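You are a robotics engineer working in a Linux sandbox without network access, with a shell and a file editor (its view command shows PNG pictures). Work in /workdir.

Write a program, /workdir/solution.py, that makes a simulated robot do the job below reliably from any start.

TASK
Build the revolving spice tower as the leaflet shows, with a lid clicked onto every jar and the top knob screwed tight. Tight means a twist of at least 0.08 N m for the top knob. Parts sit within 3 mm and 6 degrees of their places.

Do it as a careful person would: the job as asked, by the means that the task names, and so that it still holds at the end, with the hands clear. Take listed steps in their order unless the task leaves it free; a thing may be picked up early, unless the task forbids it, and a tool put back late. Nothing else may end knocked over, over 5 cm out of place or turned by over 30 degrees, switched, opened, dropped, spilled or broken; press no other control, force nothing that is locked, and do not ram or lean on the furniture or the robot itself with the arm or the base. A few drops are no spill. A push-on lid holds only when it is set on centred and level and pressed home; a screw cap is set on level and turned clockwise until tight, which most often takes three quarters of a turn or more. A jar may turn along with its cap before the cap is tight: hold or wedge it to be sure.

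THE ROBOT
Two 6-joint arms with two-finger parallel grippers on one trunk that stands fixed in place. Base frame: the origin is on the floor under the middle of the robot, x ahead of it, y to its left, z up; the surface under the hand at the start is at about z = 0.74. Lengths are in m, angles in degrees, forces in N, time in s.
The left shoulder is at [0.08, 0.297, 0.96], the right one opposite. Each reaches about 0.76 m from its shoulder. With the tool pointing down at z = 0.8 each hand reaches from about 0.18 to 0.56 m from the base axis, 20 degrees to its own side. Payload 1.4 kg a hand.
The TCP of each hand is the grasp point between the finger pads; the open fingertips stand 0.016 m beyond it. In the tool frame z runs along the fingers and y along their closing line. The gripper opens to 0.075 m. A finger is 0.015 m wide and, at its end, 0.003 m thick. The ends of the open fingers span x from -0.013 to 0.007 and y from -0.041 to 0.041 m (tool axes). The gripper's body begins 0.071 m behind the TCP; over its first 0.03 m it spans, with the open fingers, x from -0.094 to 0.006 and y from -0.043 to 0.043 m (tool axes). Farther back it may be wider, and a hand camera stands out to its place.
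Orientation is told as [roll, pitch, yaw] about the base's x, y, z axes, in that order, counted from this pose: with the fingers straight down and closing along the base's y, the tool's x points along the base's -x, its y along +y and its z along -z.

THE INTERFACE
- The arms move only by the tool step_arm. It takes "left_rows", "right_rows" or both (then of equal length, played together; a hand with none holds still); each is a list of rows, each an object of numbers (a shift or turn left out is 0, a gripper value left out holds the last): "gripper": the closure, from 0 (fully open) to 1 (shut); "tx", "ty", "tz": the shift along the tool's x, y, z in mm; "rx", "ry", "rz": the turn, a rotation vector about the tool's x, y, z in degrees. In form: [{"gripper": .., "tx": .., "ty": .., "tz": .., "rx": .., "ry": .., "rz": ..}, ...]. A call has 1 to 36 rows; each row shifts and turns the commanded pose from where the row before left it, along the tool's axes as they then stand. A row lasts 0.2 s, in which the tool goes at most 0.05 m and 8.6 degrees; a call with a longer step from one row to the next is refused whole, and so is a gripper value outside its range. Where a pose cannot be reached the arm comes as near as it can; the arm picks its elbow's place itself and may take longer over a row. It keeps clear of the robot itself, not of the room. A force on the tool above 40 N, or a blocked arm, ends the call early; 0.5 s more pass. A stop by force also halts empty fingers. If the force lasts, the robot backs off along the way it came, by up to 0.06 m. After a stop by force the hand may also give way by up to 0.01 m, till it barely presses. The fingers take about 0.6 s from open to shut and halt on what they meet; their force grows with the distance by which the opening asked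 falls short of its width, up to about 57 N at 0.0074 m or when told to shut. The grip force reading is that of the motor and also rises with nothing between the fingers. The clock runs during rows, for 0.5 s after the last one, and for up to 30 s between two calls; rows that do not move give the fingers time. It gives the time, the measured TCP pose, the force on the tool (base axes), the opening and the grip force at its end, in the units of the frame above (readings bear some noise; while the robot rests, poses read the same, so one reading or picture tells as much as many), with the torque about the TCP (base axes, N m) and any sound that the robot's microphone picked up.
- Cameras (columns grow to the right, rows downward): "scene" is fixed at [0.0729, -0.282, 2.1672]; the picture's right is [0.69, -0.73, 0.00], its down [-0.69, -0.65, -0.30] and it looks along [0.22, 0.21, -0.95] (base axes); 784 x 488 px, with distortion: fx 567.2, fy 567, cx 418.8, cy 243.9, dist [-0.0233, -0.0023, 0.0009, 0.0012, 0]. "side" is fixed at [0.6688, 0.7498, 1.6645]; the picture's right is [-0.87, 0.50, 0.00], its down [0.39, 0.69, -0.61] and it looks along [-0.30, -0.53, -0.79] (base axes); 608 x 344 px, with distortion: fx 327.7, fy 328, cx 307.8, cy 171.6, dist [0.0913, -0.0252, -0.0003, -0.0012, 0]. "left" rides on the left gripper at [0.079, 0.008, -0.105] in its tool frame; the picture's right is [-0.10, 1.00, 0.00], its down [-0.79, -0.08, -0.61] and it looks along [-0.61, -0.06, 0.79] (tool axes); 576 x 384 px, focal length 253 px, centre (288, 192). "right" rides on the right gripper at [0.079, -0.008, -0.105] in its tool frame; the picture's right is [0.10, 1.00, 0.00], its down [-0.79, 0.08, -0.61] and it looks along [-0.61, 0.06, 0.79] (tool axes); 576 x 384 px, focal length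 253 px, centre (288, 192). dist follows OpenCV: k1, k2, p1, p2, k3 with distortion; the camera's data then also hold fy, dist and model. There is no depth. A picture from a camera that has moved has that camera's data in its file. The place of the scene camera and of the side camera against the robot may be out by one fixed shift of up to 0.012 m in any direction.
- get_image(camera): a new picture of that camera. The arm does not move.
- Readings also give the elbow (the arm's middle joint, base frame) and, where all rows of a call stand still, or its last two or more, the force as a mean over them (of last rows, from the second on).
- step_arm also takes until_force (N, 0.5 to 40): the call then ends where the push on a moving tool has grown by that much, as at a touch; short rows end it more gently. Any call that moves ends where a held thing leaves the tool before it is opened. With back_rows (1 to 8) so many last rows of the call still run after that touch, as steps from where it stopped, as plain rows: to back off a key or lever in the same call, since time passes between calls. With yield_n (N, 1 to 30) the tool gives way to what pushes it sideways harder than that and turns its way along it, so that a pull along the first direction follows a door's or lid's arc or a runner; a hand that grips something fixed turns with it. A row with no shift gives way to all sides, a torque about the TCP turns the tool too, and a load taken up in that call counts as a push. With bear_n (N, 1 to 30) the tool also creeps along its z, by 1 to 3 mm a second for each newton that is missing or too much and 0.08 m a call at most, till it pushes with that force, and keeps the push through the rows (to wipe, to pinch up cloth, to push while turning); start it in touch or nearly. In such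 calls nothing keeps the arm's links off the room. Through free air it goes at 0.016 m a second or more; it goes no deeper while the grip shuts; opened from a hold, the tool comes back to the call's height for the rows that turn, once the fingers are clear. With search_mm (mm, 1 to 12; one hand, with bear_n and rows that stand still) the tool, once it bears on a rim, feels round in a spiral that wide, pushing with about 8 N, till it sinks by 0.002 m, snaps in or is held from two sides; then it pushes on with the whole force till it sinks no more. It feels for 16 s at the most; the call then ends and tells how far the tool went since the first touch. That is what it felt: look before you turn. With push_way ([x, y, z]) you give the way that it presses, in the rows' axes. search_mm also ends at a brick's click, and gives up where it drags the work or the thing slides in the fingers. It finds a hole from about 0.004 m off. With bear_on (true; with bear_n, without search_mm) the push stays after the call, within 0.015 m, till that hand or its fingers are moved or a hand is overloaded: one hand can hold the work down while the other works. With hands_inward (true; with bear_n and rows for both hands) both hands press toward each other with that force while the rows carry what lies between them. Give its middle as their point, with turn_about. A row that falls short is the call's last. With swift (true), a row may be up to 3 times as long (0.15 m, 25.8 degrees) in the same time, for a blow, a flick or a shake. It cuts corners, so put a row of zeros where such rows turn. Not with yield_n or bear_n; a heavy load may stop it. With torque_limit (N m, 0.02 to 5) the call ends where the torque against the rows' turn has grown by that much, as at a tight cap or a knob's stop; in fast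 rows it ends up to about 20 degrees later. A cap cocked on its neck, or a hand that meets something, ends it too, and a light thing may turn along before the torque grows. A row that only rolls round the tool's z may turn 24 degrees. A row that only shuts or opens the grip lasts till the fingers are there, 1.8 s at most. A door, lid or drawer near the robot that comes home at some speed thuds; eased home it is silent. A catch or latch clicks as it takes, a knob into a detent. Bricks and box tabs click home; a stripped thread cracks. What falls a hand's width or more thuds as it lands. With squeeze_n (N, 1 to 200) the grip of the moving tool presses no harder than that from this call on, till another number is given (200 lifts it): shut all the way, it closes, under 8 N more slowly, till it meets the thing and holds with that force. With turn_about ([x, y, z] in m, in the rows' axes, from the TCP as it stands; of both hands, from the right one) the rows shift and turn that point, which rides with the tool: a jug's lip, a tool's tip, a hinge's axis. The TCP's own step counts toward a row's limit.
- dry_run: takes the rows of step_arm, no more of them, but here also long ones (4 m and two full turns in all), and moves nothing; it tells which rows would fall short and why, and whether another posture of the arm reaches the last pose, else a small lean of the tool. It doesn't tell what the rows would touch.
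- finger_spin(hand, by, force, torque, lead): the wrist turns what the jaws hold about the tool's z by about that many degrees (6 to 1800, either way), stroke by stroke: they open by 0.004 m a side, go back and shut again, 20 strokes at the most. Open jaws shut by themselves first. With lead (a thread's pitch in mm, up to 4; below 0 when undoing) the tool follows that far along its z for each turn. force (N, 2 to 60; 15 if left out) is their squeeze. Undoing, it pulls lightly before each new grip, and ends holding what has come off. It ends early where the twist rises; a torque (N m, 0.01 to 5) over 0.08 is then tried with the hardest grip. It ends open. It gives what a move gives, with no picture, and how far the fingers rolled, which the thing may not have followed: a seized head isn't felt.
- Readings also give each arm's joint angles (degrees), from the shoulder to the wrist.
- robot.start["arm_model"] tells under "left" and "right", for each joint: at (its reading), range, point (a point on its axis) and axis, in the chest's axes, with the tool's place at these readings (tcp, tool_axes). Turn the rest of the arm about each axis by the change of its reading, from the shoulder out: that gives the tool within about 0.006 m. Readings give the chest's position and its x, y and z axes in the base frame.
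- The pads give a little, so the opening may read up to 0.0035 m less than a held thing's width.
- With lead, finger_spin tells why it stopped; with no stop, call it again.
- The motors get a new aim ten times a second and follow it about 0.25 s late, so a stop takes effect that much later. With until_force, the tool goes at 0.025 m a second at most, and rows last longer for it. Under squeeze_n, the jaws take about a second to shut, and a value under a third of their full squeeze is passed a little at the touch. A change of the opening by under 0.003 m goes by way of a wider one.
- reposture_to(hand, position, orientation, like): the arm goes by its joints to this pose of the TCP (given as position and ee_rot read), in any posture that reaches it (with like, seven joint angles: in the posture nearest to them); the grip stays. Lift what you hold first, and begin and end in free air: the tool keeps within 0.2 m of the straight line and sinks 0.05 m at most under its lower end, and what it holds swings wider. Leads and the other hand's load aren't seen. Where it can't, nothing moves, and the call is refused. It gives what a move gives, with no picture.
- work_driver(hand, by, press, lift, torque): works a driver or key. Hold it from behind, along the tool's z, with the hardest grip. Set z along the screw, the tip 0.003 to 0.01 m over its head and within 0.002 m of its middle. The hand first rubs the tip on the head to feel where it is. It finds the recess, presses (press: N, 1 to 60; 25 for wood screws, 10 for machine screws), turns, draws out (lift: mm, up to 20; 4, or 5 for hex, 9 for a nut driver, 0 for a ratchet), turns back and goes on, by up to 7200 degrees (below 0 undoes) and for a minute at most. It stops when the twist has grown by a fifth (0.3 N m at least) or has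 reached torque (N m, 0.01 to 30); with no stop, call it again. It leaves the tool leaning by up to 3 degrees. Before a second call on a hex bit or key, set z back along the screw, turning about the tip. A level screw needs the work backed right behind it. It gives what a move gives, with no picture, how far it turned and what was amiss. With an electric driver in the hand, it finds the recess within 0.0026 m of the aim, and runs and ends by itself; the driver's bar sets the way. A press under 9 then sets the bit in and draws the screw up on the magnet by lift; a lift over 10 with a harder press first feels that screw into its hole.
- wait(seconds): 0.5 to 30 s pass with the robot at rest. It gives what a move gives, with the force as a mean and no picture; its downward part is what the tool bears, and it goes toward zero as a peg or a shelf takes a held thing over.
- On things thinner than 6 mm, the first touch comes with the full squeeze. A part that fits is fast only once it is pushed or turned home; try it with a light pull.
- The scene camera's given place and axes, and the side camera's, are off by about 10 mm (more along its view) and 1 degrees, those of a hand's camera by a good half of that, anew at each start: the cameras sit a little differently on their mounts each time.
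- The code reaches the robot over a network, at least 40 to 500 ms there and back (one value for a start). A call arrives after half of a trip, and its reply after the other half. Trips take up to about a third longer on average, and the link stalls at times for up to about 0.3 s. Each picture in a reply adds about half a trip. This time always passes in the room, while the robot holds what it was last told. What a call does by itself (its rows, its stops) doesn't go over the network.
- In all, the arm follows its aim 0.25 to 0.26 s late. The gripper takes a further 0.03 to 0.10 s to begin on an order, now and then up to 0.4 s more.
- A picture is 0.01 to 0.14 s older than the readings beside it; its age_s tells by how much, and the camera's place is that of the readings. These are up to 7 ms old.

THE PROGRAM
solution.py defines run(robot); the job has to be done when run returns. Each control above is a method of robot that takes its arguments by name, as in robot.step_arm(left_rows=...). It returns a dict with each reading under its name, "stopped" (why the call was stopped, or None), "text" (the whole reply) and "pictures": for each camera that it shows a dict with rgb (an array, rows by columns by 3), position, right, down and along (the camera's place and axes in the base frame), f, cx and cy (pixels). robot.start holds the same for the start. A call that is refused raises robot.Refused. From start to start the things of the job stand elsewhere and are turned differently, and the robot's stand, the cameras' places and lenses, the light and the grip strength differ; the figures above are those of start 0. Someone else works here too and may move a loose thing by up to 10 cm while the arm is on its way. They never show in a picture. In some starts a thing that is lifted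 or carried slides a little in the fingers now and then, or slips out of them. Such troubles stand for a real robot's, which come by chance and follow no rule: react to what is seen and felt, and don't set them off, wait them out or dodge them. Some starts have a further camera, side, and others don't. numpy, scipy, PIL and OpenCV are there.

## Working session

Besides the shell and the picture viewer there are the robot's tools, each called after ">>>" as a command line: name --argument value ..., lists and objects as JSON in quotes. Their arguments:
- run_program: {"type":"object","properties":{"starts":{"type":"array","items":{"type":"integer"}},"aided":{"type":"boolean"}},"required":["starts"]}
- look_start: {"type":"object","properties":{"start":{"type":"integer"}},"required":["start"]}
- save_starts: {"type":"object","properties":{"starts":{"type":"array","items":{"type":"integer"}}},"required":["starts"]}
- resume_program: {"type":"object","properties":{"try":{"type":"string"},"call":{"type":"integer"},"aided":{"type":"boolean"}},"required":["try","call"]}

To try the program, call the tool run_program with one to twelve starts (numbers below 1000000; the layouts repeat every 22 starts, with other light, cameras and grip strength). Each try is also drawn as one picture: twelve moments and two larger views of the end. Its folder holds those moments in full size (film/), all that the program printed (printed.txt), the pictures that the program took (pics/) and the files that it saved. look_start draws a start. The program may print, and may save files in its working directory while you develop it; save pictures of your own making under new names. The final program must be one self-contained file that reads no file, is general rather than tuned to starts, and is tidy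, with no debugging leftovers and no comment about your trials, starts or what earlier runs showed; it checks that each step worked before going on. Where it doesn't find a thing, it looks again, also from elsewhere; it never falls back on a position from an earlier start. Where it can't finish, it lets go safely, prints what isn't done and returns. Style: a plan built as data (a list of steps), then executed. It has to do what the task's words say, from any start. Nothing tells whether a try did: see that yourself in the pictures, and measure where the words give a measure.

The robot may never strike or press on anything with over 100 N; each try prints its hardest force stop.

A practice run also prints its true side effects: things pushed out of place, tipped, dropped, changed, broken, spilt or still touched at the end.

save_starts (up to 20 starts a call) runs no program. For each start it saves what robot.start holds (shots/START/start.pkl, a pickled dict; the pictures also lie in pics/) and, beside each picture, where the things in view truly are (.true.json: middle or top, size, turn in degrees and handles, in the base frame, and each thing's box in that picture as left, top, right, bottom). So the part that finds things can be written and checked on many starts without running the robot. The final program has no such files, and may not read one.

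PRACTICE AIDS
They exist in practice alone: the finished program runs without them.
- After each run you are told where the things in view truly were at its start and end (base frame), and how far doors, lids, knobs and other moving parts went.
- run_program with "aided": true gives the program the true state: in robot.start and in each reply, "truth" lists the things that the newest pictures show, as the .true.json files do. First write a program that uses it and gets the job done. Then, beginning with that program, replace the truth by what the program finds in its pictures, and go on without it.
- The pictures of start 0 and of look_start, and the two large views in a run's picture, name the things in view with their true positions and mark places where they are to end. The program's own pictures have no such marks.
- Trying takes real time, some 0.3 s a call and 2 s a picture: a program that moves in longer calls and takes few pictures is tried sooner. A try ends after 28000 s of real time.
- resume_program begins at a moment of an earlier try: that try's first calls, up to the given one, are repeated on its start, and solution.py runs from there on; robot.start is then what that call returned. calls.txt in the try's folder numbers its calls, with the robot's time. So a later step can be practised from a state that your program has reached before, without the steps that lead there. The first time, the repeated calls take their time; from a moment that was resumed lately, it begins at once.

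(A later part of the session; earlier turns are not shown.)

```bash
cd /workdir && cat src/kin.py src/shapes.py src/vision.py
```

```text
import collections
import contextlib
import copy
import functools
import itertools
import math

import cv2
import numpy as np
from scipy.sparse.csgraph import dijkstra
from scipy.spatial.transform import Rotation

# ---------------------------------------------------------------- geometry

UP = np.array([0.0, 0.0, 1.0])
SIDE = {"left": 1.0, "right": -1.0}
UPPER_ARM, FOREARM, FOREARM_KINK = 0.264, math.hypot(0.245, 0.06), math.atan2(0.06, 0.245)
SHOULDER_OUT, WRIST_LINK, HAND_LENGTH, HAND_OFFSET = 0.02, 0.0741, 0.1662, 0.044
JOINT_LOW = np.radians([-148, -88, 16, -88, 2, -118])
JOINT_HIGH = np.radians([173, 118, 175, 88, 178, 118])


def unit(v):
    v = np.asarray(v, float)
    return v / (np.sqrt((v * v).sum(-1, keepdims=True)) + 1e-12)


def grid(*axes):
    """All combinations of the values on the axes, one to a row."""
    return np.stack(np.meshgrid(*axes, indexing="ij"), -1).reshape(-1, len(axes))


def rot(vector):
    return cv2.Rodrigues(np.asarray(vector, float))[0]


def rotvec(matrix):
    return Rotation.from_matrix(matrix).as_rotvec()


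def rot_x(a):
    c, s = math.cos(a), math.sin(a)
    return np.array([[1, 0, 0], [0, c, -s], [0, s, c]])


def rot_y(a):
    c, s = math.cos(a), math.sin(a)
    return np.array([[c, 0, s], [0, 1, 0], [-s, 0, c]])


def rot_z(a):
    c, s = math.cos(a), math.sin(a)
    return np.array([[c, -s, 0], [s, c, 0], [0, 0, 1]])


def pose(rotation=None, position=(0, 0, 0)):
    out = np.eye(4)
    if rotation is not None:
        out[:3, :3] = rotation
    out[:3, 3] = position
    return out


def inverse(T):
    return pose(T[:3, :3].T, -T[:3, :3].T @ T[:3, 3])


def apply(T, points):
    return np.asarray(points) @ T[:3, :3].T + T[:3, 3]


def shifted(T, shift):
    return pose(T[:3, :3], T[:3, 3] + shift)


def nudged(T, twist):
    """T shifted, and turned about its own origin, along the base axes."""
    return pose(rot(twist[3:]) @ T[:3, :3], T[:3, 3] + twist[:3])


def turned(T, point, turn):
    """T turned by a rotation vector about a point."""
    return shifted(pose(rot(turn)) @ shifted(T, -point), point)


def wrapped(angle):
    return (angle + math.pi) % (2 * math.pi) - math.pi


def difference(A, B):
    """The twist that nudges B onto A."""
    return np.r_[A[:3, 3] - B[:3, 3], rotvec(A[:3, :3] @ B[:3, :3].T)]


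def tool_pose(position, heading, lean):
    """Fingers closing on a level line, leaning forward from straight down."""
    return pose(rot_z(heading) @ rot_y(math.pi - lean), position)


def shoulder(hand):
    return np.array([0.06, 0.3 * SIDE[hand], 0.96])


def bearing(hand, position):
    d = np.asarray(position)[:2] - shoulder(hand)[:2]
    return math.atan2(d[1], d[0])


def chain(hand, q):
    """The tool pose, and a point and the axis of every joint."""
    s = SIDE[hand]
    R1 = rot_z(-s * q[0])
    p1 = shoulder(hand)
    p2 = p1 + SHOULDER_OUT * R1[:, 0]
    a = q[1] + q[2] - FOREARM_KINK
    p3 = p2 + UPPER_ARM * (math.sin(q[1]) * R1[:, 0] + math.cos(q[1]) * UP)
    p4 = p3 + FOREARM * (math.sin(a) * R1[:, 0] + math.cos(a) * UP)
    R4 = R1 @ rot_y(q[1] + q[2] + q[3])
    p5 = p4 + WRIST_LINK * R4[:, 2]
    R5 = R4 @ rot_x(-s * (q[4] - math.pi / 2))
    R6 = R5 @ rot_z(-s * q[5])
    tool = pose(R6, p5 + HAND_LENGTH * R6[:, 2] + HAND_OFFSET * R6[:, 0])
    axes = [-s * UP, R1[:, 1], R1[:, 1], R1[:, 1], -s * R4[:, 0], -s * R5[:, 2]]
    return tool, np.array([p1, p2, p3, p4, p5, p5]), np.array(axes)


def jacobian(hand, q):
    tool, points, axes = chain(hand, q)
    return np.vstack([np.cross(axes, tool[:3, 3] - points).T, axes.T])


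def joint_angles(hand, T):
    """The joint angles for a tool pose, or for an array of them, whatever the joints' ranges."""
    s = SIDE[hand]
    x_axis, y_axis, z_axis, position = np.moveaxis(T[..., :3, :], (-1, -2), (0, 1))
    x, y, z = position - HAND_LENGTH * z_axis - HAND_OFFSET * x_axis
    x, y, z = (value - origin for value, origin in zip((x, y, z), shoulder(hand)))
    azimuth = np.arctan2(y, x)
    cos, sin = np.cos(azimuth), np.sin(azimuth)
    x_aside, y_aside, z_aside = (cos * axis[1] - sin * axis[0] for axis in (x_axis, y_axis, z_axis))
    pitch = np.arctan2(cos * z_axis[0] + sin * z_axis[1], z_axis[2]) % (2 * np.pi)
    out, up = np.hypot(x, y) - SHOULDER_OUT - WRIST_LINK * np.sin(pitch), z - WRIST_LINK * np.cos(pitch)
    cos_elbow = (out * out + up * up - UPPER_ARM ** 2 - FOREARM ** 2) / (2 * UPPER_ARM * FOREARM)
    elbow = np.arccos(np.clip(cos_elbow, -1, 1)) - (cos_elbow > 1)
    lift = np.arctan2(out, up) - np.arctan2(FOREARM * np.sin(elbow), UPPER_ARM + FOREARM * cos_elbow)
    elbow = elbow + FOREARM_KINK
    return np.stack([-s * azimuth, lift, elbow, pitch - lift - elbow, np.pi / 2 + s * np.arcsin(np.clip(z_aside, -1, 1)),
                     -s * np.arctan2(x_aside, y_aside)], -1)


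def spare(q):
    """How far each joint is from the nearer end of its range."""
    return np.minimum(q - JOINT_LOW, JOINT_HIGH - q)


def solve_joints(hand, T, margin=0.0):
    """Joint angles for a tool pose, or None where it is out of reach."""
    q = joint_angles(hand, T)
    return q if spare(q).min() > margin else None


def read_pose(reply, hand):
    turn = Rotation.from_euler("xyz", reply[hand + "_ee_rot"], degrees=True).as_matrix()
    return pose(turn @ rot_y(math.pi), reply[hand + "_position"])


def read_joints(reply, hand):
    """The motors' angles, made finer than their rounding by the tool reading."""
    q = np.radians(np.delete(reply[hand + "_joint angles"], 2))
    weight = np.array([1 / 0.00015] * 3 + [1 / 0.0015] * 3)
    J = jacobian(hand, q) * weight[:, None]
    miss = difference(read_pose(reply, hand), chain(hand, q)[0]) * weight
    return q + np.linalg.solve(J.T @ J + np.eye(6) / 0.0007 ** 2, J.T @ miss)

# ---------------------------------------------------------------- the parts

TABLE_Z, MAT_Z = 0.74, 0.749
MM = 0.001
GREY = np.array([1, 1, 1], np.float32) / 3
TINTS = {"brown": (0.5, -0.8, -0.2), "cream": (0.3, 0.4, 0.3), "glass": (0.2, 0.3, 0.5),
         "red": (0.7, -0.7, 0), "yellow": (0.2, 0.6, -0.7), "mat": (-0.7, 0, 0.7)}


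class Shape:
    """A kind of part as upright tubes (x, y, outer radius, inner radius, bottom, top), given in mm.

    tint is the mix of red, green and blue in which it stands out; it has its colour up to the height
    painted. glints are the rings (radius, height) that shine on a clear part.
    """

    def __init__(self, name, colour, count, tubes, glints=(), painted=1000):
        self.name, self.colour, self.count = name, colour, count
        self.tint = np.array(TINTS[colour], np.float32)
        self.tubes, self.glints, self.painted = np.array(tubes) * MM, np.array(glints) * MM, painted * MM
        self.radius = self.tubes[:, 2].max()
        self.height = self.tubes[:, 5].max()
        self.base, self.crown = self.tubes[0, 2], self.tubes[self.tubes[:, 5].argmax(), 2]
        self.flip = pose(rot_y(math.pi), UP * self.height)
        self.pockets = self.tubes[np.abs(self.tubes[:, :2]).sum(1) > 0]


def pockets(at, outer, inner, bottom, top):
    return [(at * x, at * y, outer, inner, bottom, top) for x, y in ((1, 0), (0, 1), (-1, 0), (0, -1))]


FOOT = Shape("foot", "brown", 1, [(0, 0, 70, 0, 4.3, 8), (0, 0, 5.5, 0, 18, 168), (0, 0, 3, 0, 168, 178)], painted=9)
LARGE_CAROUSEL = Shape("large carousel", "brown", 1,
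                       [(0, 0, 73, 0, 0.6, 3.7), (0, 0, 12, 5.8, 3.7, 30)] + pockets(46, 25.7, 22.7, 3.8, 15))
SMALL_CAROUSEL = Shape("small carousel", "cream", 1,
                       [(0, 0, 65, 0, 2, 3.7), (0, 0, 12, 5.9, 3.7, 62)] + pockets(42, 21.7, 18.7, 3.7, 15), painted=0)
LARGE_JAR = Shape("large jar", "glass", 4, [(0, 0, 22, 0, 1.3, 46.5), (0, 0, 20, 18.2, 46.5, 55)],
                  glints=[(19.1, 55), (20.8, 46.6)], painted=0)
SMALL_JAR = Shape("small jar", "glass", 4, [(0, 0, 18, 0, 1.3, 37.5), (0, 0, 16, 14.2, 37.5, 46)],
                  glints=[(15.1, 46), (16.8, 37.6)], painted=0)
LARGE_LID = Shape("red lid", "red", 4, [(0, 0, 23, 0, 1.1, 12.5)])
SMALL_LID = Shape("yellow lid", "yellow", 4, [(0, 0, 19, 0, 1.1, 12.5)])
SPACER = Shape("spacer tube", "cream", 1, [(0, 0, 11, 6.2, 1.3, 55)], painted=0)
KNOB = Shape("top knob", "brown", 1, [(0, 0, 10, 0, 0, 14), (0, 0, 16, 0, 14, 25.6)], painted=0)
SHAPES = [FOOT, LARGE_CAROUSEL, SMALL_CAROUSEL, LARGE_LID, SMALL_LID, KNOB, SPACER, LARGE_JAR, SMALL_JAR]


class Part:
    """A part and its best known pose; the origin is the middle of its underside.

    Once it is built in, seat is its pose on the tower's foot; fast tells that it has clicked on or is tight.
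    """

    def __init__(self, shape, T):
        self.shape, self.T = shape, T
        self.seat, self.fast = None, False

    @property
    def place(self):
        return self.T[:3, 3]

    @property
    def axis(self):
        return self.T[:3, 2]

    @property
    def middle(self):
        return self.place + self.axis * self.shape.height / 2

    def readings(self):
        """The poses that the part may be taken to have: either end of a lying tube may be its top."""
        ends = 2 if self.shape is SPACER and self.axis[2] < 0.7 else 1
        return [self.T, self.T @ self.shape.flip][:ends]

    def edges(self, view):
        return outline(self.shape, self.T, view) + (self.shape.tint,)

    def in_sight(self, view):
        ring = self.middle + self.shape.radius * np.array([(1, 0, 0), (-1, 0, 0), (0, 1, 0), (0, -1, 0)])
        return view.shows(view.project(np.vstack([ring, self.place, self.middle]))).any()

# ---------------------------------------------------------------- pictures

GLINT, CREASE, RIM, PALE_RIM = range(4)
WOOD = np.array([170, 130, 82], np.float32)
EITHER_WAY = np.array([[0.33, 1.0], [0.34, 0.0], [0.33, -1.0]], np.float32)


def sample(image, uv):
    """Bilinear samples of an image at an array of pixel places."""
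    count = np.size(uv) // 2
    places = np.zeros(((count // 256 + 1) * 256, 2), np.float32)
    places[:count] = np.reshape(uv, (-1, 2))
    out = cv2.remap(image, places.clip(-1e4, 1e4).reshape(-1, 256, 2), None, cv2.INTER_LINEAR,
                    borderMode=cv2.BORDER_REPLICATE)
    return out.reshape((-1,) + image.shape[2:])[:count].reshape(np.shape(uv)[:-1] + image.shape[2:])


def ramp(value, low, high):
    return np.clip((value - low) / (high - low), 0, 1)


def wood_gains(images):
    """The gains that give the table's wood its usual colour in a camera's images."""
    pixels = np.vstack([image[::4, ::4].reshape(-1, 3) for image in images])
    red, green, blue = pixels.T
    wood = (red > 1.5 * blue) & (green > 1.15 * blue) & (red > green) & (red > 60)
    return WOOD / np.median(pixels[wood], 0) if wood.sum() > 200 else np.ones(3, np.float32)


def warmth(image):
    return (image[..., 0] - image[..., 2]) / (image[..., 0] + image[..., 2] + 8)


def colour_share(image, colour):
    """From 0 to 1, how surely each pixel is red, brown or yellow; glare changes little in it."""
    red, green, blue = np.moveaxis(image, -1, 0)
    if colour == "yellow":
        return ramp(green - 1.3 * blue, 34, 52) * (red > green)
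    redness = red - 1.8 * green + 0.8 * blue
    vivid = np.maximum(ramp(redness, 52, 78), ramp(redness / (green + 15), 0.9, 1.3))
    return vivid if colour == "red" else ramp(redness / np.minimum(green + 20, 100), 0.08, 0.16) * (1 - vivid)


class View:
    """A picture with the best known pose T of its camera."""

    def __init__(self, camera, picture, gains=1):
        self.camera = camera
        self.image = cv2.GaussianBlur(np.asarray(picture["rgb"], np.float32), (0, 0), 0.6) * gains
        axes = np.array([picture["right"], picture["down"], picture["along"]], float).T
        self.T = self.given = pose(rot(rotvec(axes)), picture["position"])
        self.f = np.array([picture["f"], picture.get("fy", picture["f"])], float)
        self.centre = np.array([picture["cx"], picture["cy"]]) - 0.5
        self.dist = np.asarray(picture["dist"], float) if picture.get("dist") is not None else None
        self.free = np.zeros(self.image.shape[:2], np.float32)
        self.free[3:-3, 3:-3] = 1
        self.patches = None

    @property
    def eye(self):
        return self.T[:3, 3]

    def distort(self, xy):
        if self.dist is None:
            return xy
        k1, k2, p1, p2, k3 = self.dist
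        x, y = xy[..., 0], xy[..., 1]
        r2 = np.minimum(x * x + y * y, 2.0)
        scale = 1 + r2 * (k1 + r2 * (k2 + r2 * k3))
        return np.stack([x * scale + 2 * p1 * x * y + p2 * (r2 + 2 * x * x),
                         y * scale + 2 * p2 * x * y + p1 * (r2 + 2 * y * y)], -1)

    def project(self, points):
        p = (np.asarray(points) - self.eye) @ self.T[:3, :3]
        return self.distort(p[..., :2] / np.maximum(p[..., 2:], 1e-3)) * self.f + self.centre

    def rays(self, uv):
        seen = (np.asarray(uv, float) - self.centre) / self.f
        xy = seen
        for _ in range(5):
            xy = xy + seen - self.distort(xy)
        return unit(np.concatenate([xy, np.ones_like(xy[..., :1])], -1) @ self.T[:3, :3].T)

    def on_plane(self, uv, z):
        ray = self.rays(uv)
        return self.eye + ray * (z - self.eye[2]) / np.minimum(ray[..., 2:], -1e-3)

    def shows(self, uv):
        return sample(self.free, uv) > 0.99

    def cover(self, corners):
        """Marks what lies behind the hull of these points as not shown."""
        hull = cv2.convexHull(self.project(corners).clip(-1e4, 1e4).round().astype(np.int32))
        cv2.fillConvexPoly(self.free, hull, 0)
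        cv2.polylines(self.free, [hull], True, 0, 5)

    def normals(self, points, tangents):
        """Pixel places of edge points, and the normals to the left of their tangents."""
        uv = self.project(points)
        along = unit(self.project(points + 1e-5 * tangents) - uv)
        return uv, np.stack([along[..., 1], -along[..., 0]], -1)

    def slopes(self, points, normals):
        """How many pixels an edge moves along its normal for a metre along each base axis."""
        uv = self.project(points)
        return np.stack([((self.project(points + 1e-6 * e) - uv) * normals).sum(-1) for e in np.eye(3)], -1) * 1e6


def hidden(shape, T, points, eye, pad=-0.0003):
    """Which of the points the part hides from the eye."""
    back = inverse(T)
    p = apply(back, points)[:, None, :]
    d = apply(back, eye) - p
    x, y, outer, inner, bottom, top = shape.tubes.T
    rise = np.where(np.abs(d[..., 2]) < 1e-9, 1e-9, d[..., 2])
    ta, tb = (bottom - pad - p[..., 2]) / rise, (top + pad - p[..., 2]) / rise
    t0, t1 = np.maximum(np.minimum(ta, tb), 0), np.minimum(np.maximum(ta, tb), 1)
    px, py, dx, dy = p[..., 0] - x, p[..., 1] - y, d[..., 0], d[..., 1]
    nearest = np.clip(-(px * dx + py * dy) / (dx * dx + dy * dy + 1e-12), t0, t1)
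    r0, r1, least = (np.hypot(px + t * dx, py + t * dy) for t in (t0, t1, nearest))
    return ((t0 < t1) & (least < outer + pad) & (np.maximum(r0, r1) > inner - pad)).any(1)


def outline(shape, T, view, spacing=3.0):
    """The part's visible edges: points and tangents in its own frame, and the kind of each.

    On the silhouette (RIM, or PALE_RIM where the part has no telling colour) View.normals point outward.
    """
    eye = apply(inverse(T), view.eye)
    step = spacing * np.linalg.norm(eye - UP * shape.height / 2) / view.f[0]
    points, tangents, tags = [], [], []

    def circle(x, y, radius, z, tag):
        a = np.linspace(0, 2 * np.pi, int(np.clip(2 * np.pi * radius / step, 12, 120)), endpoint=False)
        points.append(np.stack([x + radius * np.cos(a), y + radius * np.sin(a), z + 0 * a], 1))
        tangents.append(np.stack([-np.sin(a), np.cos(a), 0 * a], 1))
        tags.append(np.full(len(a), tag))

    glinting = len(shape.glints) > 0 and T[2, 2] > 0.8 and unit(eye - UP * shape.height)[2] > 0.3
    for k, (x, y, outer, inner, bottom, top) in enumerate(shape.tubes):
        for j, (radius, z) in enumerate(((outer, top), (outer, bottom), (inner, top), (inner, bottom))):
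            if radius > 0 and not (glinting and z > 0.01):
                circle(x, y, radius, z, 10 * k + j)
        away = math.hypot(eye[0] - x, eye[1] - y)
        if away > outer:
            count = int((top - bottom) * away / math.hypot(away, eye[2] - top) / step)
            z = bottom + (top - bottom) * (np.arange(count) + 0.5) / max(count, 1)
            for side in (-1, 1):
                a = math.atan2(eye[1] - y, eye[0] - x) + side * math.acos(outer / away)
                points.append(np.stack([x + outer * math.cos(a) + 0 * z, y + outer * math.sin(a) + 0 * z, z], 1))
                tangents.append(np.tile(UP, (count, 1)))
                tags.append(np.full(count, 10 * k + 4))
    for k, (radius, z) in enumerate(shape.glints if glinting else ()):
        circle(0, 0, radius, z, -1 - k)
    points, tangents, tags = np.vstack(points), np.vstack(tangents), np.concatenate(tags)
    keep = ~hidden(shape, np.eye(4), points + np.outer(tags < 0, UP * MM), eye)
    points, tangents, tags = points[keep], tangents[keep], tags[keep]
    aside = unit(np.cross(tangents, points - eye)) * step / spacing
    left, right = (hidden(shape, np.eye(4), eye + 3 * (points + s * aside - eye), eye, 0) for s in (1, -1))
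    tangents[left & ~right] *= -1
    kinds = np.select([tags < 0, left == right, points[:, 2] < shape.painted], [GLINT, CREASE, RIM], PALE_RIM)
    keep = (kinds != CREASE) | (len(shape.glints) == 0)
    return points[keep], tangents[keep], kinds[keep]


def edge_contrast(view, uv, normals, kinds, tint):
    """How plainly the picture shows each edge at these pixel places, in grey levels."""
    contrast = np.zeros(uv.shape[:-1], np.float32)
    glint = kinds == GLINT
    at, across = uv[..., ~glint, :], normals[~glint]
    drop = sample(view.image, at - across) - sample(view.image, at + across)
    either = drop @ EITHER_WAY
    contrast[..., ~glint] = np.where(kinds[~glint] == RIM, drop @ tint, np.hypot(either[..., 0], either[..., 1]))
    if glint.any():
        at, across = uv[..., glint, :], 2.2 * normals[glint]
        inner, middle, outer = (sample(view.image, at + k * across) @ tint for k in (-1, 0, 1))
        contrast[..., glint] = 1.5 * (middle - (inner + outer) / 2 - 0.3 * np.abs(inner - outer))
    return contrast


def find_edges(view, uv, normals, kinds, tint, reach):
    """The offset along each normal to the likeliest edge, and that edge's contrast."""
    offsets = np.arange(-reach, reach + 0.01, 0.5)
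    contrast = edge_contrast(view, uv + offsets[:, None, None] * normals, normals, kinds, tint).T
    middle = contrast[:, 1:-1]
    peaks = (middle >= contrast[:, :-2]) & (middle > contrast[:, 2:])
    liking = np.sqrt(np.maximum(middle, 0)) * peaks * np.exp(-(offsets[1:-1] / reach) ** 2)
    rows, best = np.arange(len(uv)), liking.argmax(1) + 1
    a, b, c = (contrast[rows, best + k] for k in (-1, 0, 1))
    offset = offsets[best] + 0.25 * np.clip((a - c) / np.minimum(a - 2 * b + c, -1e-6), -1, 1)
    return offset, np.where(liking.max(1) > 0, b, 0)
```

```bash
cd /workdir && cat src/space.py src/grasps.py dev/dbg.py dev/main.py
```

```text
# ---------------------------------------------------------------- keeping clear

JOINT_MARGIN = math.radians(3)
CHEST_CORNER, SHOULDER_RADIUS, SHOULDER_TOP = np.array([0.171, 0.435, 0.863]), 0.068, 1.025


def finger_balls():
    """Balls (x, y, z, radius) that fill a finger whose inner face is at y = 0."""
    balls = []
    for z in (14.5, 11, 7, 3, -2, -7, -13, -20, -28, -37, -47, -58):
        radius = np.interp(z, (-52, -16, -8, 14), (25, 10, 7, 3)) / 2
        back = np.interp(z, (-70, 12, 16), (-88, -9, -5))
        xs = np.linspace(back + radius, 6 - radius, int((6 - back) / max(1.3 * radius, 4)) + 1)
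        balls += [(x, radius, z, radius) for x in xs]
    return np.array(balls) * MM


FINGER_BALLS = finger_balls()
PALM_BALLS = MM * np.vstack([grid(np.linspace(-87, -1, 10), np.linspace(-36, 36, 9), [-71], [7]),
                             grid([-74, -44, -14], [-25, 0, 25], [-92], [20]), grid([-44], [0], [-125, -166], [42])])
CAMERA_BALLS = MM * np.vstack([(89, 8, -121, 15), np.linspace((79, 8, -105, 20), (0, 0, -110, 12), 5)])


def part_balls(shape):
    """Points on a part's outside, as balls without size."""
    rings = [(x, y, outer, z) for x, y, outer, _, bottom, top in shape.tubes
             for z in np.linspace(bottom, top, 2 + int((top - bottom) / 0.015))]
    return np.array([(x + r * math.cos(a), y + r * math.sin(a), z, 0) for x, y, r, z in rings
                     for a in np.linspace(0, 2 * np.pi, 8 + int(r / 0.003), endpoint=False)])


def moved_balls(T, balls):
    return np.hstack([apply(T, balls[:, :3]), balls[:, 3:]])


def hand_balls(hand, gap):
    finger = FINGER_BALLS + (0, gap / 2, 0, 0)
    return np.vstack([finger, finger * (1, -1, 1, 1), PALM_BALLS, CAMERA_BALLS * (1, SIDE[hand], 1, 1)])


def room_from_chest(hand, q, balls):
    """How far the hand is from where the robot itself would halt it."""
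    x, y, z = apply(chain(hand, q)[0], balls[:, :3]).T
    box = np.array([x, np.abs(y), z]) - CHEST_CORNER[:, None]
    column = np.array([np.hypot(x - 0.065, np.abs(y) - 0.3) - SHOULDER_RADIUS, z - SHOULDER_TOP])
    return min((np.linalg.norm(np.maximum(beyond, 0), axis=0) - balls[:, 3]).min() for beyond in (box, column))


def distance_to(part, points):
    local = apply(inverse(part.T), points)[:, None]
    x, y, outer, inner, bottom, top = part.shape.tubes.T
    radial = np.hypot(local[..., 0] - x, local[..., 1] - y)
    aside = np.maximum(radial - outer, np.where(inner > 0, inner, -1) - radial)
    above = np.maximum(local[..., 2] - top, bottom - local[..., 2])
    return (np.hypot(np.maximum(aside, 0), np.maximum(above, 0)) + np.minimum(np.maximum(aside, above), 0)).min(1)


class Space:
    """The room that the table, the leaflet and these parts leave to an arm."""

    def __init__(self, site, parts):
        self.site, self.parts = site, list(parts)
        self.middles = np.array([part.middle for part in self.parts]).reshape(-1, 3)
        self.sizes = np.array([math.hypot(part.shape.radius, part.shape.height / 2) for part in self.parts])

    def headroom(self, balls):
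        """The least distance from the balls to the table and the mat."""
        points = balls[:, :3]
        distances = [np.where(inside > 0, points[:, 2] - level, np.hypot(inside, np.maximum(points[:, 2] - level, 0)))
                     for inside, level in ((self.site.behind_front(points), TABLE_Z), (self.site.mat.depth(points), MAT_Z))]
        return (np.minimum(*distances) - balls[:, 3]).min()

    def room(self, balls, enough=0.04):
        """The least distance from the balls to the leaflet and the parts."""
        points, radii = balls[:, :3], balls[:, 3]
        x, y, z = apply(inverse(self.site.leaflet), points).T
        back, height = LEAFLET_PROFILE[1]
        distances = [np.max([(z * back - x * height) / math.hypot(back, height), -x, np.abs(y) - LEAFLET_HALF, z - height], 0)]
        low, high = (points - radii[:, None]).min(0), (points + radii[:, None]).max(0)
        near = np.linalg.norm(self.middles - self.middles.clip(low, high), axis=1) < self.sizes + enough
        distances += [distance_to(self.parts[k], points) for k in np.nonzero(near)[0]]
        return min(enough, (np.min(distances, 0) - radii).min())

    def body(self, arm, q, balls):
        """The hand's balls and those of the forearm, where they are at these joint angles."""
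        values = arm.calibration.values
        joints = apply(arm.calibration.seat(values), chain(arm.hand, q + values[:6])[1])
        forearm = np.hstack([np.linspace(joints[2], joints[3], 6), np.full((6, 1), 0.042)])
        return np.vstack([moved_balls(arm.calibration.tool(q), balls), forearm])

    def clearance(self, arm, q, balls):
        body = self.body(arm, q, balls)
        return min(self.room(body), self.headroom(body), room_from_chest(arm.hand, q, balls) + 0.005)

    def route(self, arm, goal, balls, margin=0.025):
        """Joint angles through which the arm gets to the goal without touching anything."""
        ends = [arm.q, goal]
        nodes = ends + [q for end in ends for q in retreats(arm.hand, end) if self.clearance(arm, q, balls) > margin]
        room = [min(margin, self.clearance(arm, q, balls) - 0.003) for q in ends] + [margin] * len(nodes)
        lengths = np.array([[np.linalg.norm((a - b) * (5, 4, 4, 2.5, 2, 1)) + 0.5 for a in nodes] for b in nodes])
        clear = set()
        while True:
            previous = dijkstra(lengths, indices=0, return_predecessors=True)[1]
            if previous[1] < 0:
                raise Trouble(f"there is no free way for the {arm.hand} arm")
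            way = [1]
            while way[0]:
                way.insert(0, previous[way[0]])
            for i, j in (leg for leg in zip(way, way[1:]) if leg not in clear):
                shares = np.linspace(0, 1, 3 + int(lengths[i, j] / 0.2))[1:-1]
                needed = np.minimum(margin, np.minimum(room[i] + 0.02 * shares * lengths[i, j],
                                                       room[j] + 0.02 * (1 - shares) * lengths[i, j]))
                if any(self.clearance(arm, nodes[i] + share * (nodes[j] - nodes[i]), balls) < need
                       for share, need in zip(shares, needed)):
                    lengths[i, j] = lengths[j, i] = 0
                    break
                clear.add((i, j))
            else:
                return [nodes[k] for k in way[1:]]


def retreats(hand, q):
    """Joint angles with the tool raised, or drawn toward the shoulder, from where it is at q."""
    T = chain(hand, q)[0]
    inward = unit((shoulder(hand) - T[:3, 3]) * (1, 1, 0))
    poses = (shifted(T, UP * up + inward * back) for up in (0.02, 0.05, 0.1, 0.16, 0.24) for back in (-0.05, 0, 0.06, 0.14))
    raised = [q - np.radians([turn, lift, 0, 0, 0, 0]) for lift, turn in ((12, 0), (25, 0), (25, 20), (25, -20), (45, 0))]
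    return ([q for q in (solve_joints(hand, T, JOINT_MARGIN) for T in poses) if q is not None]
            + [q for q in raised if q[1] > JOINT_LOW[1] + JOINT_MARGIN])

# ---------------------------------------------------------------- choosing grasps

FINGER_END = MM * np.array([(6, 0, 16), (-5, 0, 16), (-9, 0, 12)])
HAND_CORNERS = MM * np.array([(79, 0, -105, 19), (-94, 43, -64, 0), (-94, -43, -64, 0), (6, 43, -64, 0), (6, -43, -64, 0)])
SPIN_ANGLES = np.radians(np.arange(-180, 180, 7.5))
SPINS = np.array([pose(rot_z(angle)) for angle in SPIN_ANGLES])

# Where the pads may go on each part: how far off its axis, the height of the fingers' lowest point (below zero:
# counted from the top, with the part upside down) and the width, all in mm, and what speaks against it.
GRIPS = {
    LARGE_CAROUSEL: [(46, 5.5, 51.4, 0), (0, 17, 24, 1)],
    SMALL_CAROUSEL: [(0, 34, 24, 0), (0, 45, 24, 0.5)],
    LARGE_JAR: [(0, 22, 44, 0), (0, 33, 44, 0.5), (0, 39, 44, 2), (0, 47.5, 40, 3), (0, -22, 44, 0)],
    SMALL_JAR: [(0, 18, 36, 0), (0, 26, 36, 0.5), (0, 31, 36, 2), (0, 38.5, 32, 3), (0, -16, 36, 0)],
    LARGE_LID: [(0, 2.2, 46, 0), (0, -2.2, 46, 0)],
    SMALL_LID: [(0, 2.2, 38, 0), (0, -2.2, 38, 0)],
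    SPACER: [(0, 20, 22, 0), (0, 30, 22, 0), (0, 36, 22, 0.3), (0, 42, 22, 1.5), (2, 20, 22, 2)],
    KNOB: [(0, 11, 32, 0), (0, 16, 32, 1), (0, -2.2, 32, 0)],
}


class Grasp:
    """A way to hold a part: T is the tool's pose in the part's frame, with the fingers heading along x."""

    def __init__(self, T, width, cost=0.0):
        self.T, self.width, self.cost = pose(level_axes(T).T) @ T, width, cost


@functools.cache
def grasps(shape):
    found, part = [], Part(shape, np.eye(4))
    for (off, lowest, width, cost), lean in itertools.product(GRIPS[shape], np.radians(np.arange(-88, 89, 4))):
        R = tool_pose((0, 0, 0), 0, lean)[:3, :3]
        T = pose(R, (-off * MM - (R @ PAD)[0], 0, abs(lowest) * MM - (FINGER_END @ R[2]).min()))
        if lowest < 0:
            T = shape.flip @ T
        balls = moved_balls(T, hand_balls("left", (width + 10) * MM))
        if (distance_to(part, balls[:, :3]) - balls[:, 3]).min() > 0.001:
            found.append(Grasp(T, width * MM, cost + abs(lean) / 2))
    return found


@functools.cache
def touches():
    """The ways to set the shut fingertips on a point, as grasps of nothing."""
    corners = np.vstack([FINGER_END + (0, side, 0) for side in (-0.003, 0.003)])
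    turns = [rot_y(math.pi - lean) @ rot_z(roll) for lean, roll in np.radians(grid(range(0, 73, 4), range(-60, 61, 20)))]
    return [Grasp(pose(R, -R @ corners[corners @ R[2] < (corners @ R[2]).min() + 0.0003].mean(0)), 0.0) for R in turns]


def strain(arm, poses):
    """How awkward tool poses are: a swung or rolled wrist, a straight elbow, joints near their ends, mishaps."""
    values = arm.calibration.values
    q = joint_angles(arm.hand, inverse(arm.calibration.seat(values)) @ poses)
    left = np.minimum(spare(q), spare(q - values[:6]))
    cost = ((q[..., 4] - math.pi / 2) ** 2 + 0.3 * q[..., 5] ** 2 + ramp(q[..., 2], 1.3, 0.4) ** 2
            + 2 * (ramp(left, 0.35, 0) ** 2).sum(-1))
    for T in arm.mishaps:
        cost = cost + 2 * np.exp(-(((poses - T)[..., :3, :] / (0.3, 0.3, 0.3, 0.04)) ** 2).sum((-1, -2)))
    lowest = poses[..., 2, 3] + (poses[..., 2, :3] @ HAND_CORNERS[:, :3].T - HAND_CORNERS[:, 3]).min(-1)
    return np.where((left.min(-1) > JOINT_MARGIN) & (lowest > TABLE_Z), cost, np.inf)


class Reach:
    """How an arm gets to a part's place: the tool's poses, from T there to the one above, and the opening."""

    def __init__(self, stop, grasp, spin, gap):
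        self.arm, self.grasp, self.gap = stop.arm, grasp, gap
        self.place = stop.place @ spin
        self.poses = stop.tool_poses(spin, grasp.T)
        self.T, self.above = self.poses[0], self.poses[-1]


class Stop:
    """A pose in which a part is taken up or put down, and how easily an arm gets there.

    costs has a row for each grasp and a column for each spin of it about the part's axis. way lists the
    part's poses from there on out, each as a shift and a change in the part's own frame.
    """

    def __init__(self, arm, space, place, options, way, extra=0.0):
        self.arm, self.space, self.place, self.grasps, self.way, self.gaps = arm, space, place, options, way, {}
        poses = self.tool_poses(SPINS, np.array([grasp.T for grasp in options])[:, None])
        askew = np.abs(poses[0, ..., 2, 1])
        self.costs = strain(arm, poses).max(0) + 12 * askew ** 2 + extra
        self.costs[(askew > 0.5) & (options[0].width > 0)] = np.inf

    def tool_poses(self, spin, grasp):
        return np.array([shifted(self.place, shift) @ spin @ change @ grasp for shift, change in self.way])

    def room(self, poses, gap):
        balls, room = hand_balls(self.arm.hand, gap), 0.012
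        for start, end in zip(poses, poses[1:]):
            twist = difference(end, start)
            for share in np.linspace(0, 1, 2 + int(np.linalg.norm(twist[:3]) / 0.025)):
                q = self.arm.calibration.joints(nudged(start, share * twist))
                if q is None or self.space.headroom(body := self.space.body(self.arm, q, balls)) < 0.0005:
                    return 0
                room = min(self.space.room(body, room), 0.0012 + room_from_chest(self.arm.hand, q, balls) / 3)
                if room < 0.0018:
                    return 0
        return room

    def confirm(self, row):
        """Checks a grasp's easiest spins for room till one stays the easiest; tells if nothing changed."""
        before, grasp, costs = len(self.gaps), self.grasps[row], self.costs[row]
        while np.isfinite(costs.min()) and (row, column := costs.argmin()) not in self.gaps:
            poses, choices = self.tool_poses(SPINS[column], grasp.T), [(np.inf, 0)]
            for play, cost in ((0.01, 0.4), (0.018, 0)):
                gap = min(grasp.width + play, FULL_GAP)
                if not (room := self.room(poses, gap)):
                    break
                choices.append((cost + 2 * ramp(room, 0.012, 0) ** 2, gap))
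            cost, self.gaps[row, column] = min(choices)
            costs[column] += cost
        return len(self.gaps) == before

    def reach(self, row=0):
        self.confirm(row)
        column = self.costs[row].argmin()
        if np.isinf(self.costs[row, column]):
            return None
        return Reach(self, self.grasps[row], SPINS[column], self.gaps[row, column])


def straight_up(shape):
    return [(0, np.eye(4)), (UP * (0.03 + shape.height / 2), np.eye(4))]


def easiest(stops):
    """The reach that costs least at any of these stops, or None."""
    while stops:
        stop = min(stops, key=lambda stop: stop.costs.min())
        if stop.confirm(row := stop.costs.min(1).argmin()):
            return stop.reach(row)
    return None


def cheapest_carries(stops):
    """The cost and the (take, put) reaches that bring a part from the first place to the last, or None.

    stops has a row for each place and a column for each arm; the part may rest at the places between.
    """
    options = stops[0][0].grasps
    fees = np.tile([1.2 + grasp.cost / 2 for grasp in options], len(stops[0]))
    while True:
        links = np.array([np.concatenate([stop.costs.min(1) for stop in row]) for row in stops]) + fees
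        graph = np.zeros((sum(links.shape),) * 2)
        graph[:len(stops), len(stops):] = np.where(np.isinf(links), 0, links)
        costs, onward = dijkstra(graph, directed=False, indices=len(stops) - 1, return_predecessors=True)
        if np.isinf(costs[0]):
            return None
        visits, place = [], 0
        while (hold := onward[place]) >= 0:
            arm, row = divmod(hold - len(stops), len(options))
            visits += [(stops[place][arm], row), (stops[place := onward[hold]][arm], row)]
        if all([stop.confirm(row) for stop, row in visits]):
            reaches = [stop.reach(row) for stop, row in visits]
            return costs[0], list(zip(reaches[::2], reaches[1::2]))


def viewpoint(arm, space, target, turn=0.0, height=0.23):
    """Joint angles from which the hand's camera looks down at a place as steeply as it can, or None."""
    balls = hand_balls(arm.hand, FULL_GAP)
    for lean in np.radians(np.arange(-5, 61, 5)):
        for share in (1, 0.5, 0):
            T = tool_pose((0, 0, target[2] + height), bearing(arm.hand, target) + share * turn, lean)
            camera = T @ arm.calibration.mount
            ray = camera[:3, :3] @ (0, -0.4, 1)
            T = shifted(T, target - camera[:3, 3] - ray * (target[2] - camera[2, 3]) / ray[2])
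            q = arm.calibration.joints(T, 2 * JOINT_MARGIN)
            if q is not None and space.clearance(arm, q, balls) > 0.025:
                return q
    return None

import pickle, os, time, traceback
from PIL import Image
np.set_printoptions(precision=2, suppress=True, linewidth=200)
_B = []
def DEBUG(*a):
    with open('log.txt', 'a') as f: print('%.0f' % _B[0].link.reply['t'] if _B else '', *[round(float(x),3) if isinstance(x,(float,np.floating)) else x for x in a], file=f)
def SAVE(bench, name, quiet=False, **more):
    st = dict(arms={h: dict(values=a.calibration.values, mount=a.calibration.mount, gains=a.gains, aim=a.aim, way=a.way, lag=a.lag.__dict__, command=a.command, width=a.width, hold=a.hold, held=bench.parts.index(a.held) if a.held else None) for h, a in bench.arms.items()},
              parts=[(p.shape.name, {k:v for k,v in p.__dict__.items() if k!='shape'}) for p in bench.parts], mat=bench.site.mat.T, site={k: v for k, v in bench.site.__dict__.items() if k != 'mat' and not (quiet and k == 'floor')},
              out=bench.out.hand if bench.out else None, overhead=bench.overhead.T, t=bench.link.reply['t'], q=[a.q for a in bench.arms.values()], n=bench.link.robot.n, traces=bench.traces, **more)
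    pickle.dump(st, open(name + '.pkl', 'wb')); quiet or DEBUG('=== saved', name, 'call', bench.link.robot.n)
def LOAD(bench, st):
    bench.site = Site.__new__(Site); bench.site.__dict__.update(st['site']); bench.site.mat = Mat(st['mat'])
    bench.parts = []; bench.traces = st.get('traces', [])
    for n, d in st['parts']:
        p = Part([s for s in SHAPES if s.name == n][0], None); p.__dict__.update(d); bench.parts.append(p)
    for h, d in st['arms'].items():
        a = bench.arms[h]; a.calibration.values, a.calibration.mount = d['values'], d['mount']
        a.gains, a.aim, a.way, a.hold, a.width = d['gains'], d['aim'], d['way'], d['hold'], d.get('width'); a.held = None if d['held'] is None else bench.parts[d['held']]
        a.lag.__dict__.update(d.get('lag', {})); a.command = d.get('command', chain(h, a.aim)[0])
    bench.out = bench.arms.get(st['out']); bench.overhead = View.__new__(View); bench.overhead.T = st['overhead']
def KEEP(bench, views):
    SAVE(bench, 'search%04.0f' % bench.link.reply['t'], views=[{**v.__dict__, 'image': v.image.astype(np.float16), 'free': v.free > .5} for v in views])
def LAG(arm, before):
    with open('lag.pkl', 'ab') as f: pickle.dump((arm.hand, before, arm.q, arm.aim, arm.way, arm.held.shape.name if arm.held else None, arm.lag.values.copy()), f)
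def LEAN(T):
    z = T[:3, 2] @ level_axes(T); return round(math.degrees(math.atan2(z[0], -z[2])))
class Counter:
    def __init__(self, robot): self.r = robot; self.n = 0; self.start = robot.start; self.Refused = robot.Refused; self.truth=None
    def __getattr__(self, k):
        def f(**kw):
            self.n += 1; r = getattr(self.r, k)(**kw); self.truth = r.get('truth', self.truth)
            extra = {k: v for k, v in r.items() if k not in self.known and not k.startswith(('left', 'right', 'chest'))}
            if extra: DEBUG('EXTRA', extra)
            if k!='get_image' and not r['text'].startswith('t:'): DEBUG('TEXT', r['text'].split('\nt:')[0][:200])
            return r
        return f
    known = {'stops so far', 'taken', 'stopped', 'text', 't', 'truth', 'pictures'}
def TRUTH(bench, *names, near=None):
    bench.link.picture('scene')
    for t in bench.link.robot.truth or []:
        if any(n in t['name'] for n in names) and (near is None or np.linalg.norm(np.array(t['centre'][:2]) - near[:2]) < .1): DEBUG('  truth', t['name'], t['centre'], t['yaw'], t['tilt'], t['foot_top_z'])
def SNAP(view, parts, name):
    o = cv2.resize(view.image.clip(0, 255).astype(np.uint8), None, fx=2, fy=2, interpolation=cv2.INTER_CUBIC)
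    for p in parts:
        for w in view.project(apply(p.T, outline(p.shape, p.T, view, 4)[0])):
            w = np.clip(w * 2 + .5, -9999, 9999); cv2.circle(o, (int(w[0] * 16), int(w[1] * 16)), 12, (0, 255, 0), -1, cv2.LINE_AA, 4)
    Image.fromarray(o).save('s%04.0f_%s.jpg' % (_B[0].link.reply['t'], name.replace(' ', '_')), quality=88)
def DUMP(bench, kind, view, **more):
    if not DUMPING: return
    v = {**view.__dict__, 'image': cv2.imencode('.png', (view.image * .7).clip(0, 255).round().astype(np.uint8))[1], 'free': cv2.imencode('.png', (view.free > .5).astype(np.uint8))[1]}
    SAVE(bench, 'd%04.0f_%s' % (bench.link.reply['t'], kind), quiet=True, view=v, truth=bench.link.robot.truth, tool=bench.arms[view.camera].T if view.camera in bench.arms else None, **more)
DUMPING = True
def ERR(bench, part, arm):
    ts = [t for t in bench.link.robot.truth or [] if np.linalg.norm(np.array(t['centre']) - part.middle) < .02]
    if not ts: return ''
    t = min(ts, key=lambda t: np.linalg.norm(np.array(t['centre']) - part.middle))
    return 'err %s %.0f/%.0f' % (((np.array(t['centre']) - part.middle) @ level_axes(arm.T) * 1e3).round(), t['tilt'], math.degrees(math.acos(min(part.axis[2], 1))))

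def RESUME(b):
    import glob
    _B.append(b);t=b.link.reply['t']
    if t>1:
        for f in sorted(glob.glob('/workdir/runs/*/p*.pkl'),reverse=True):
            st=pickle.load(open(f,'rb'))
            if 'q' in st and abs(st['t']-t)<40 and np.abs(np.array(st['q'])-[a.q for a in b.arms.values()]).max()<.004: break
        else: raise ValueError('no state')
        LOAD(b,st);b.link.robot.n=st['n'];DEBUG('resumed',f,st['t'])
_run=run
def run(robot):
    if robot.start['t']>1: robot.start.setdefault('pictures',{}).update({h:robot.get_image(camera=h)['pictures'][h] for h in SIDE})
    try: _run(Counter(robot));DEBUG('END')
    except BaseException: DEBUG(traceback.format_exc())
```

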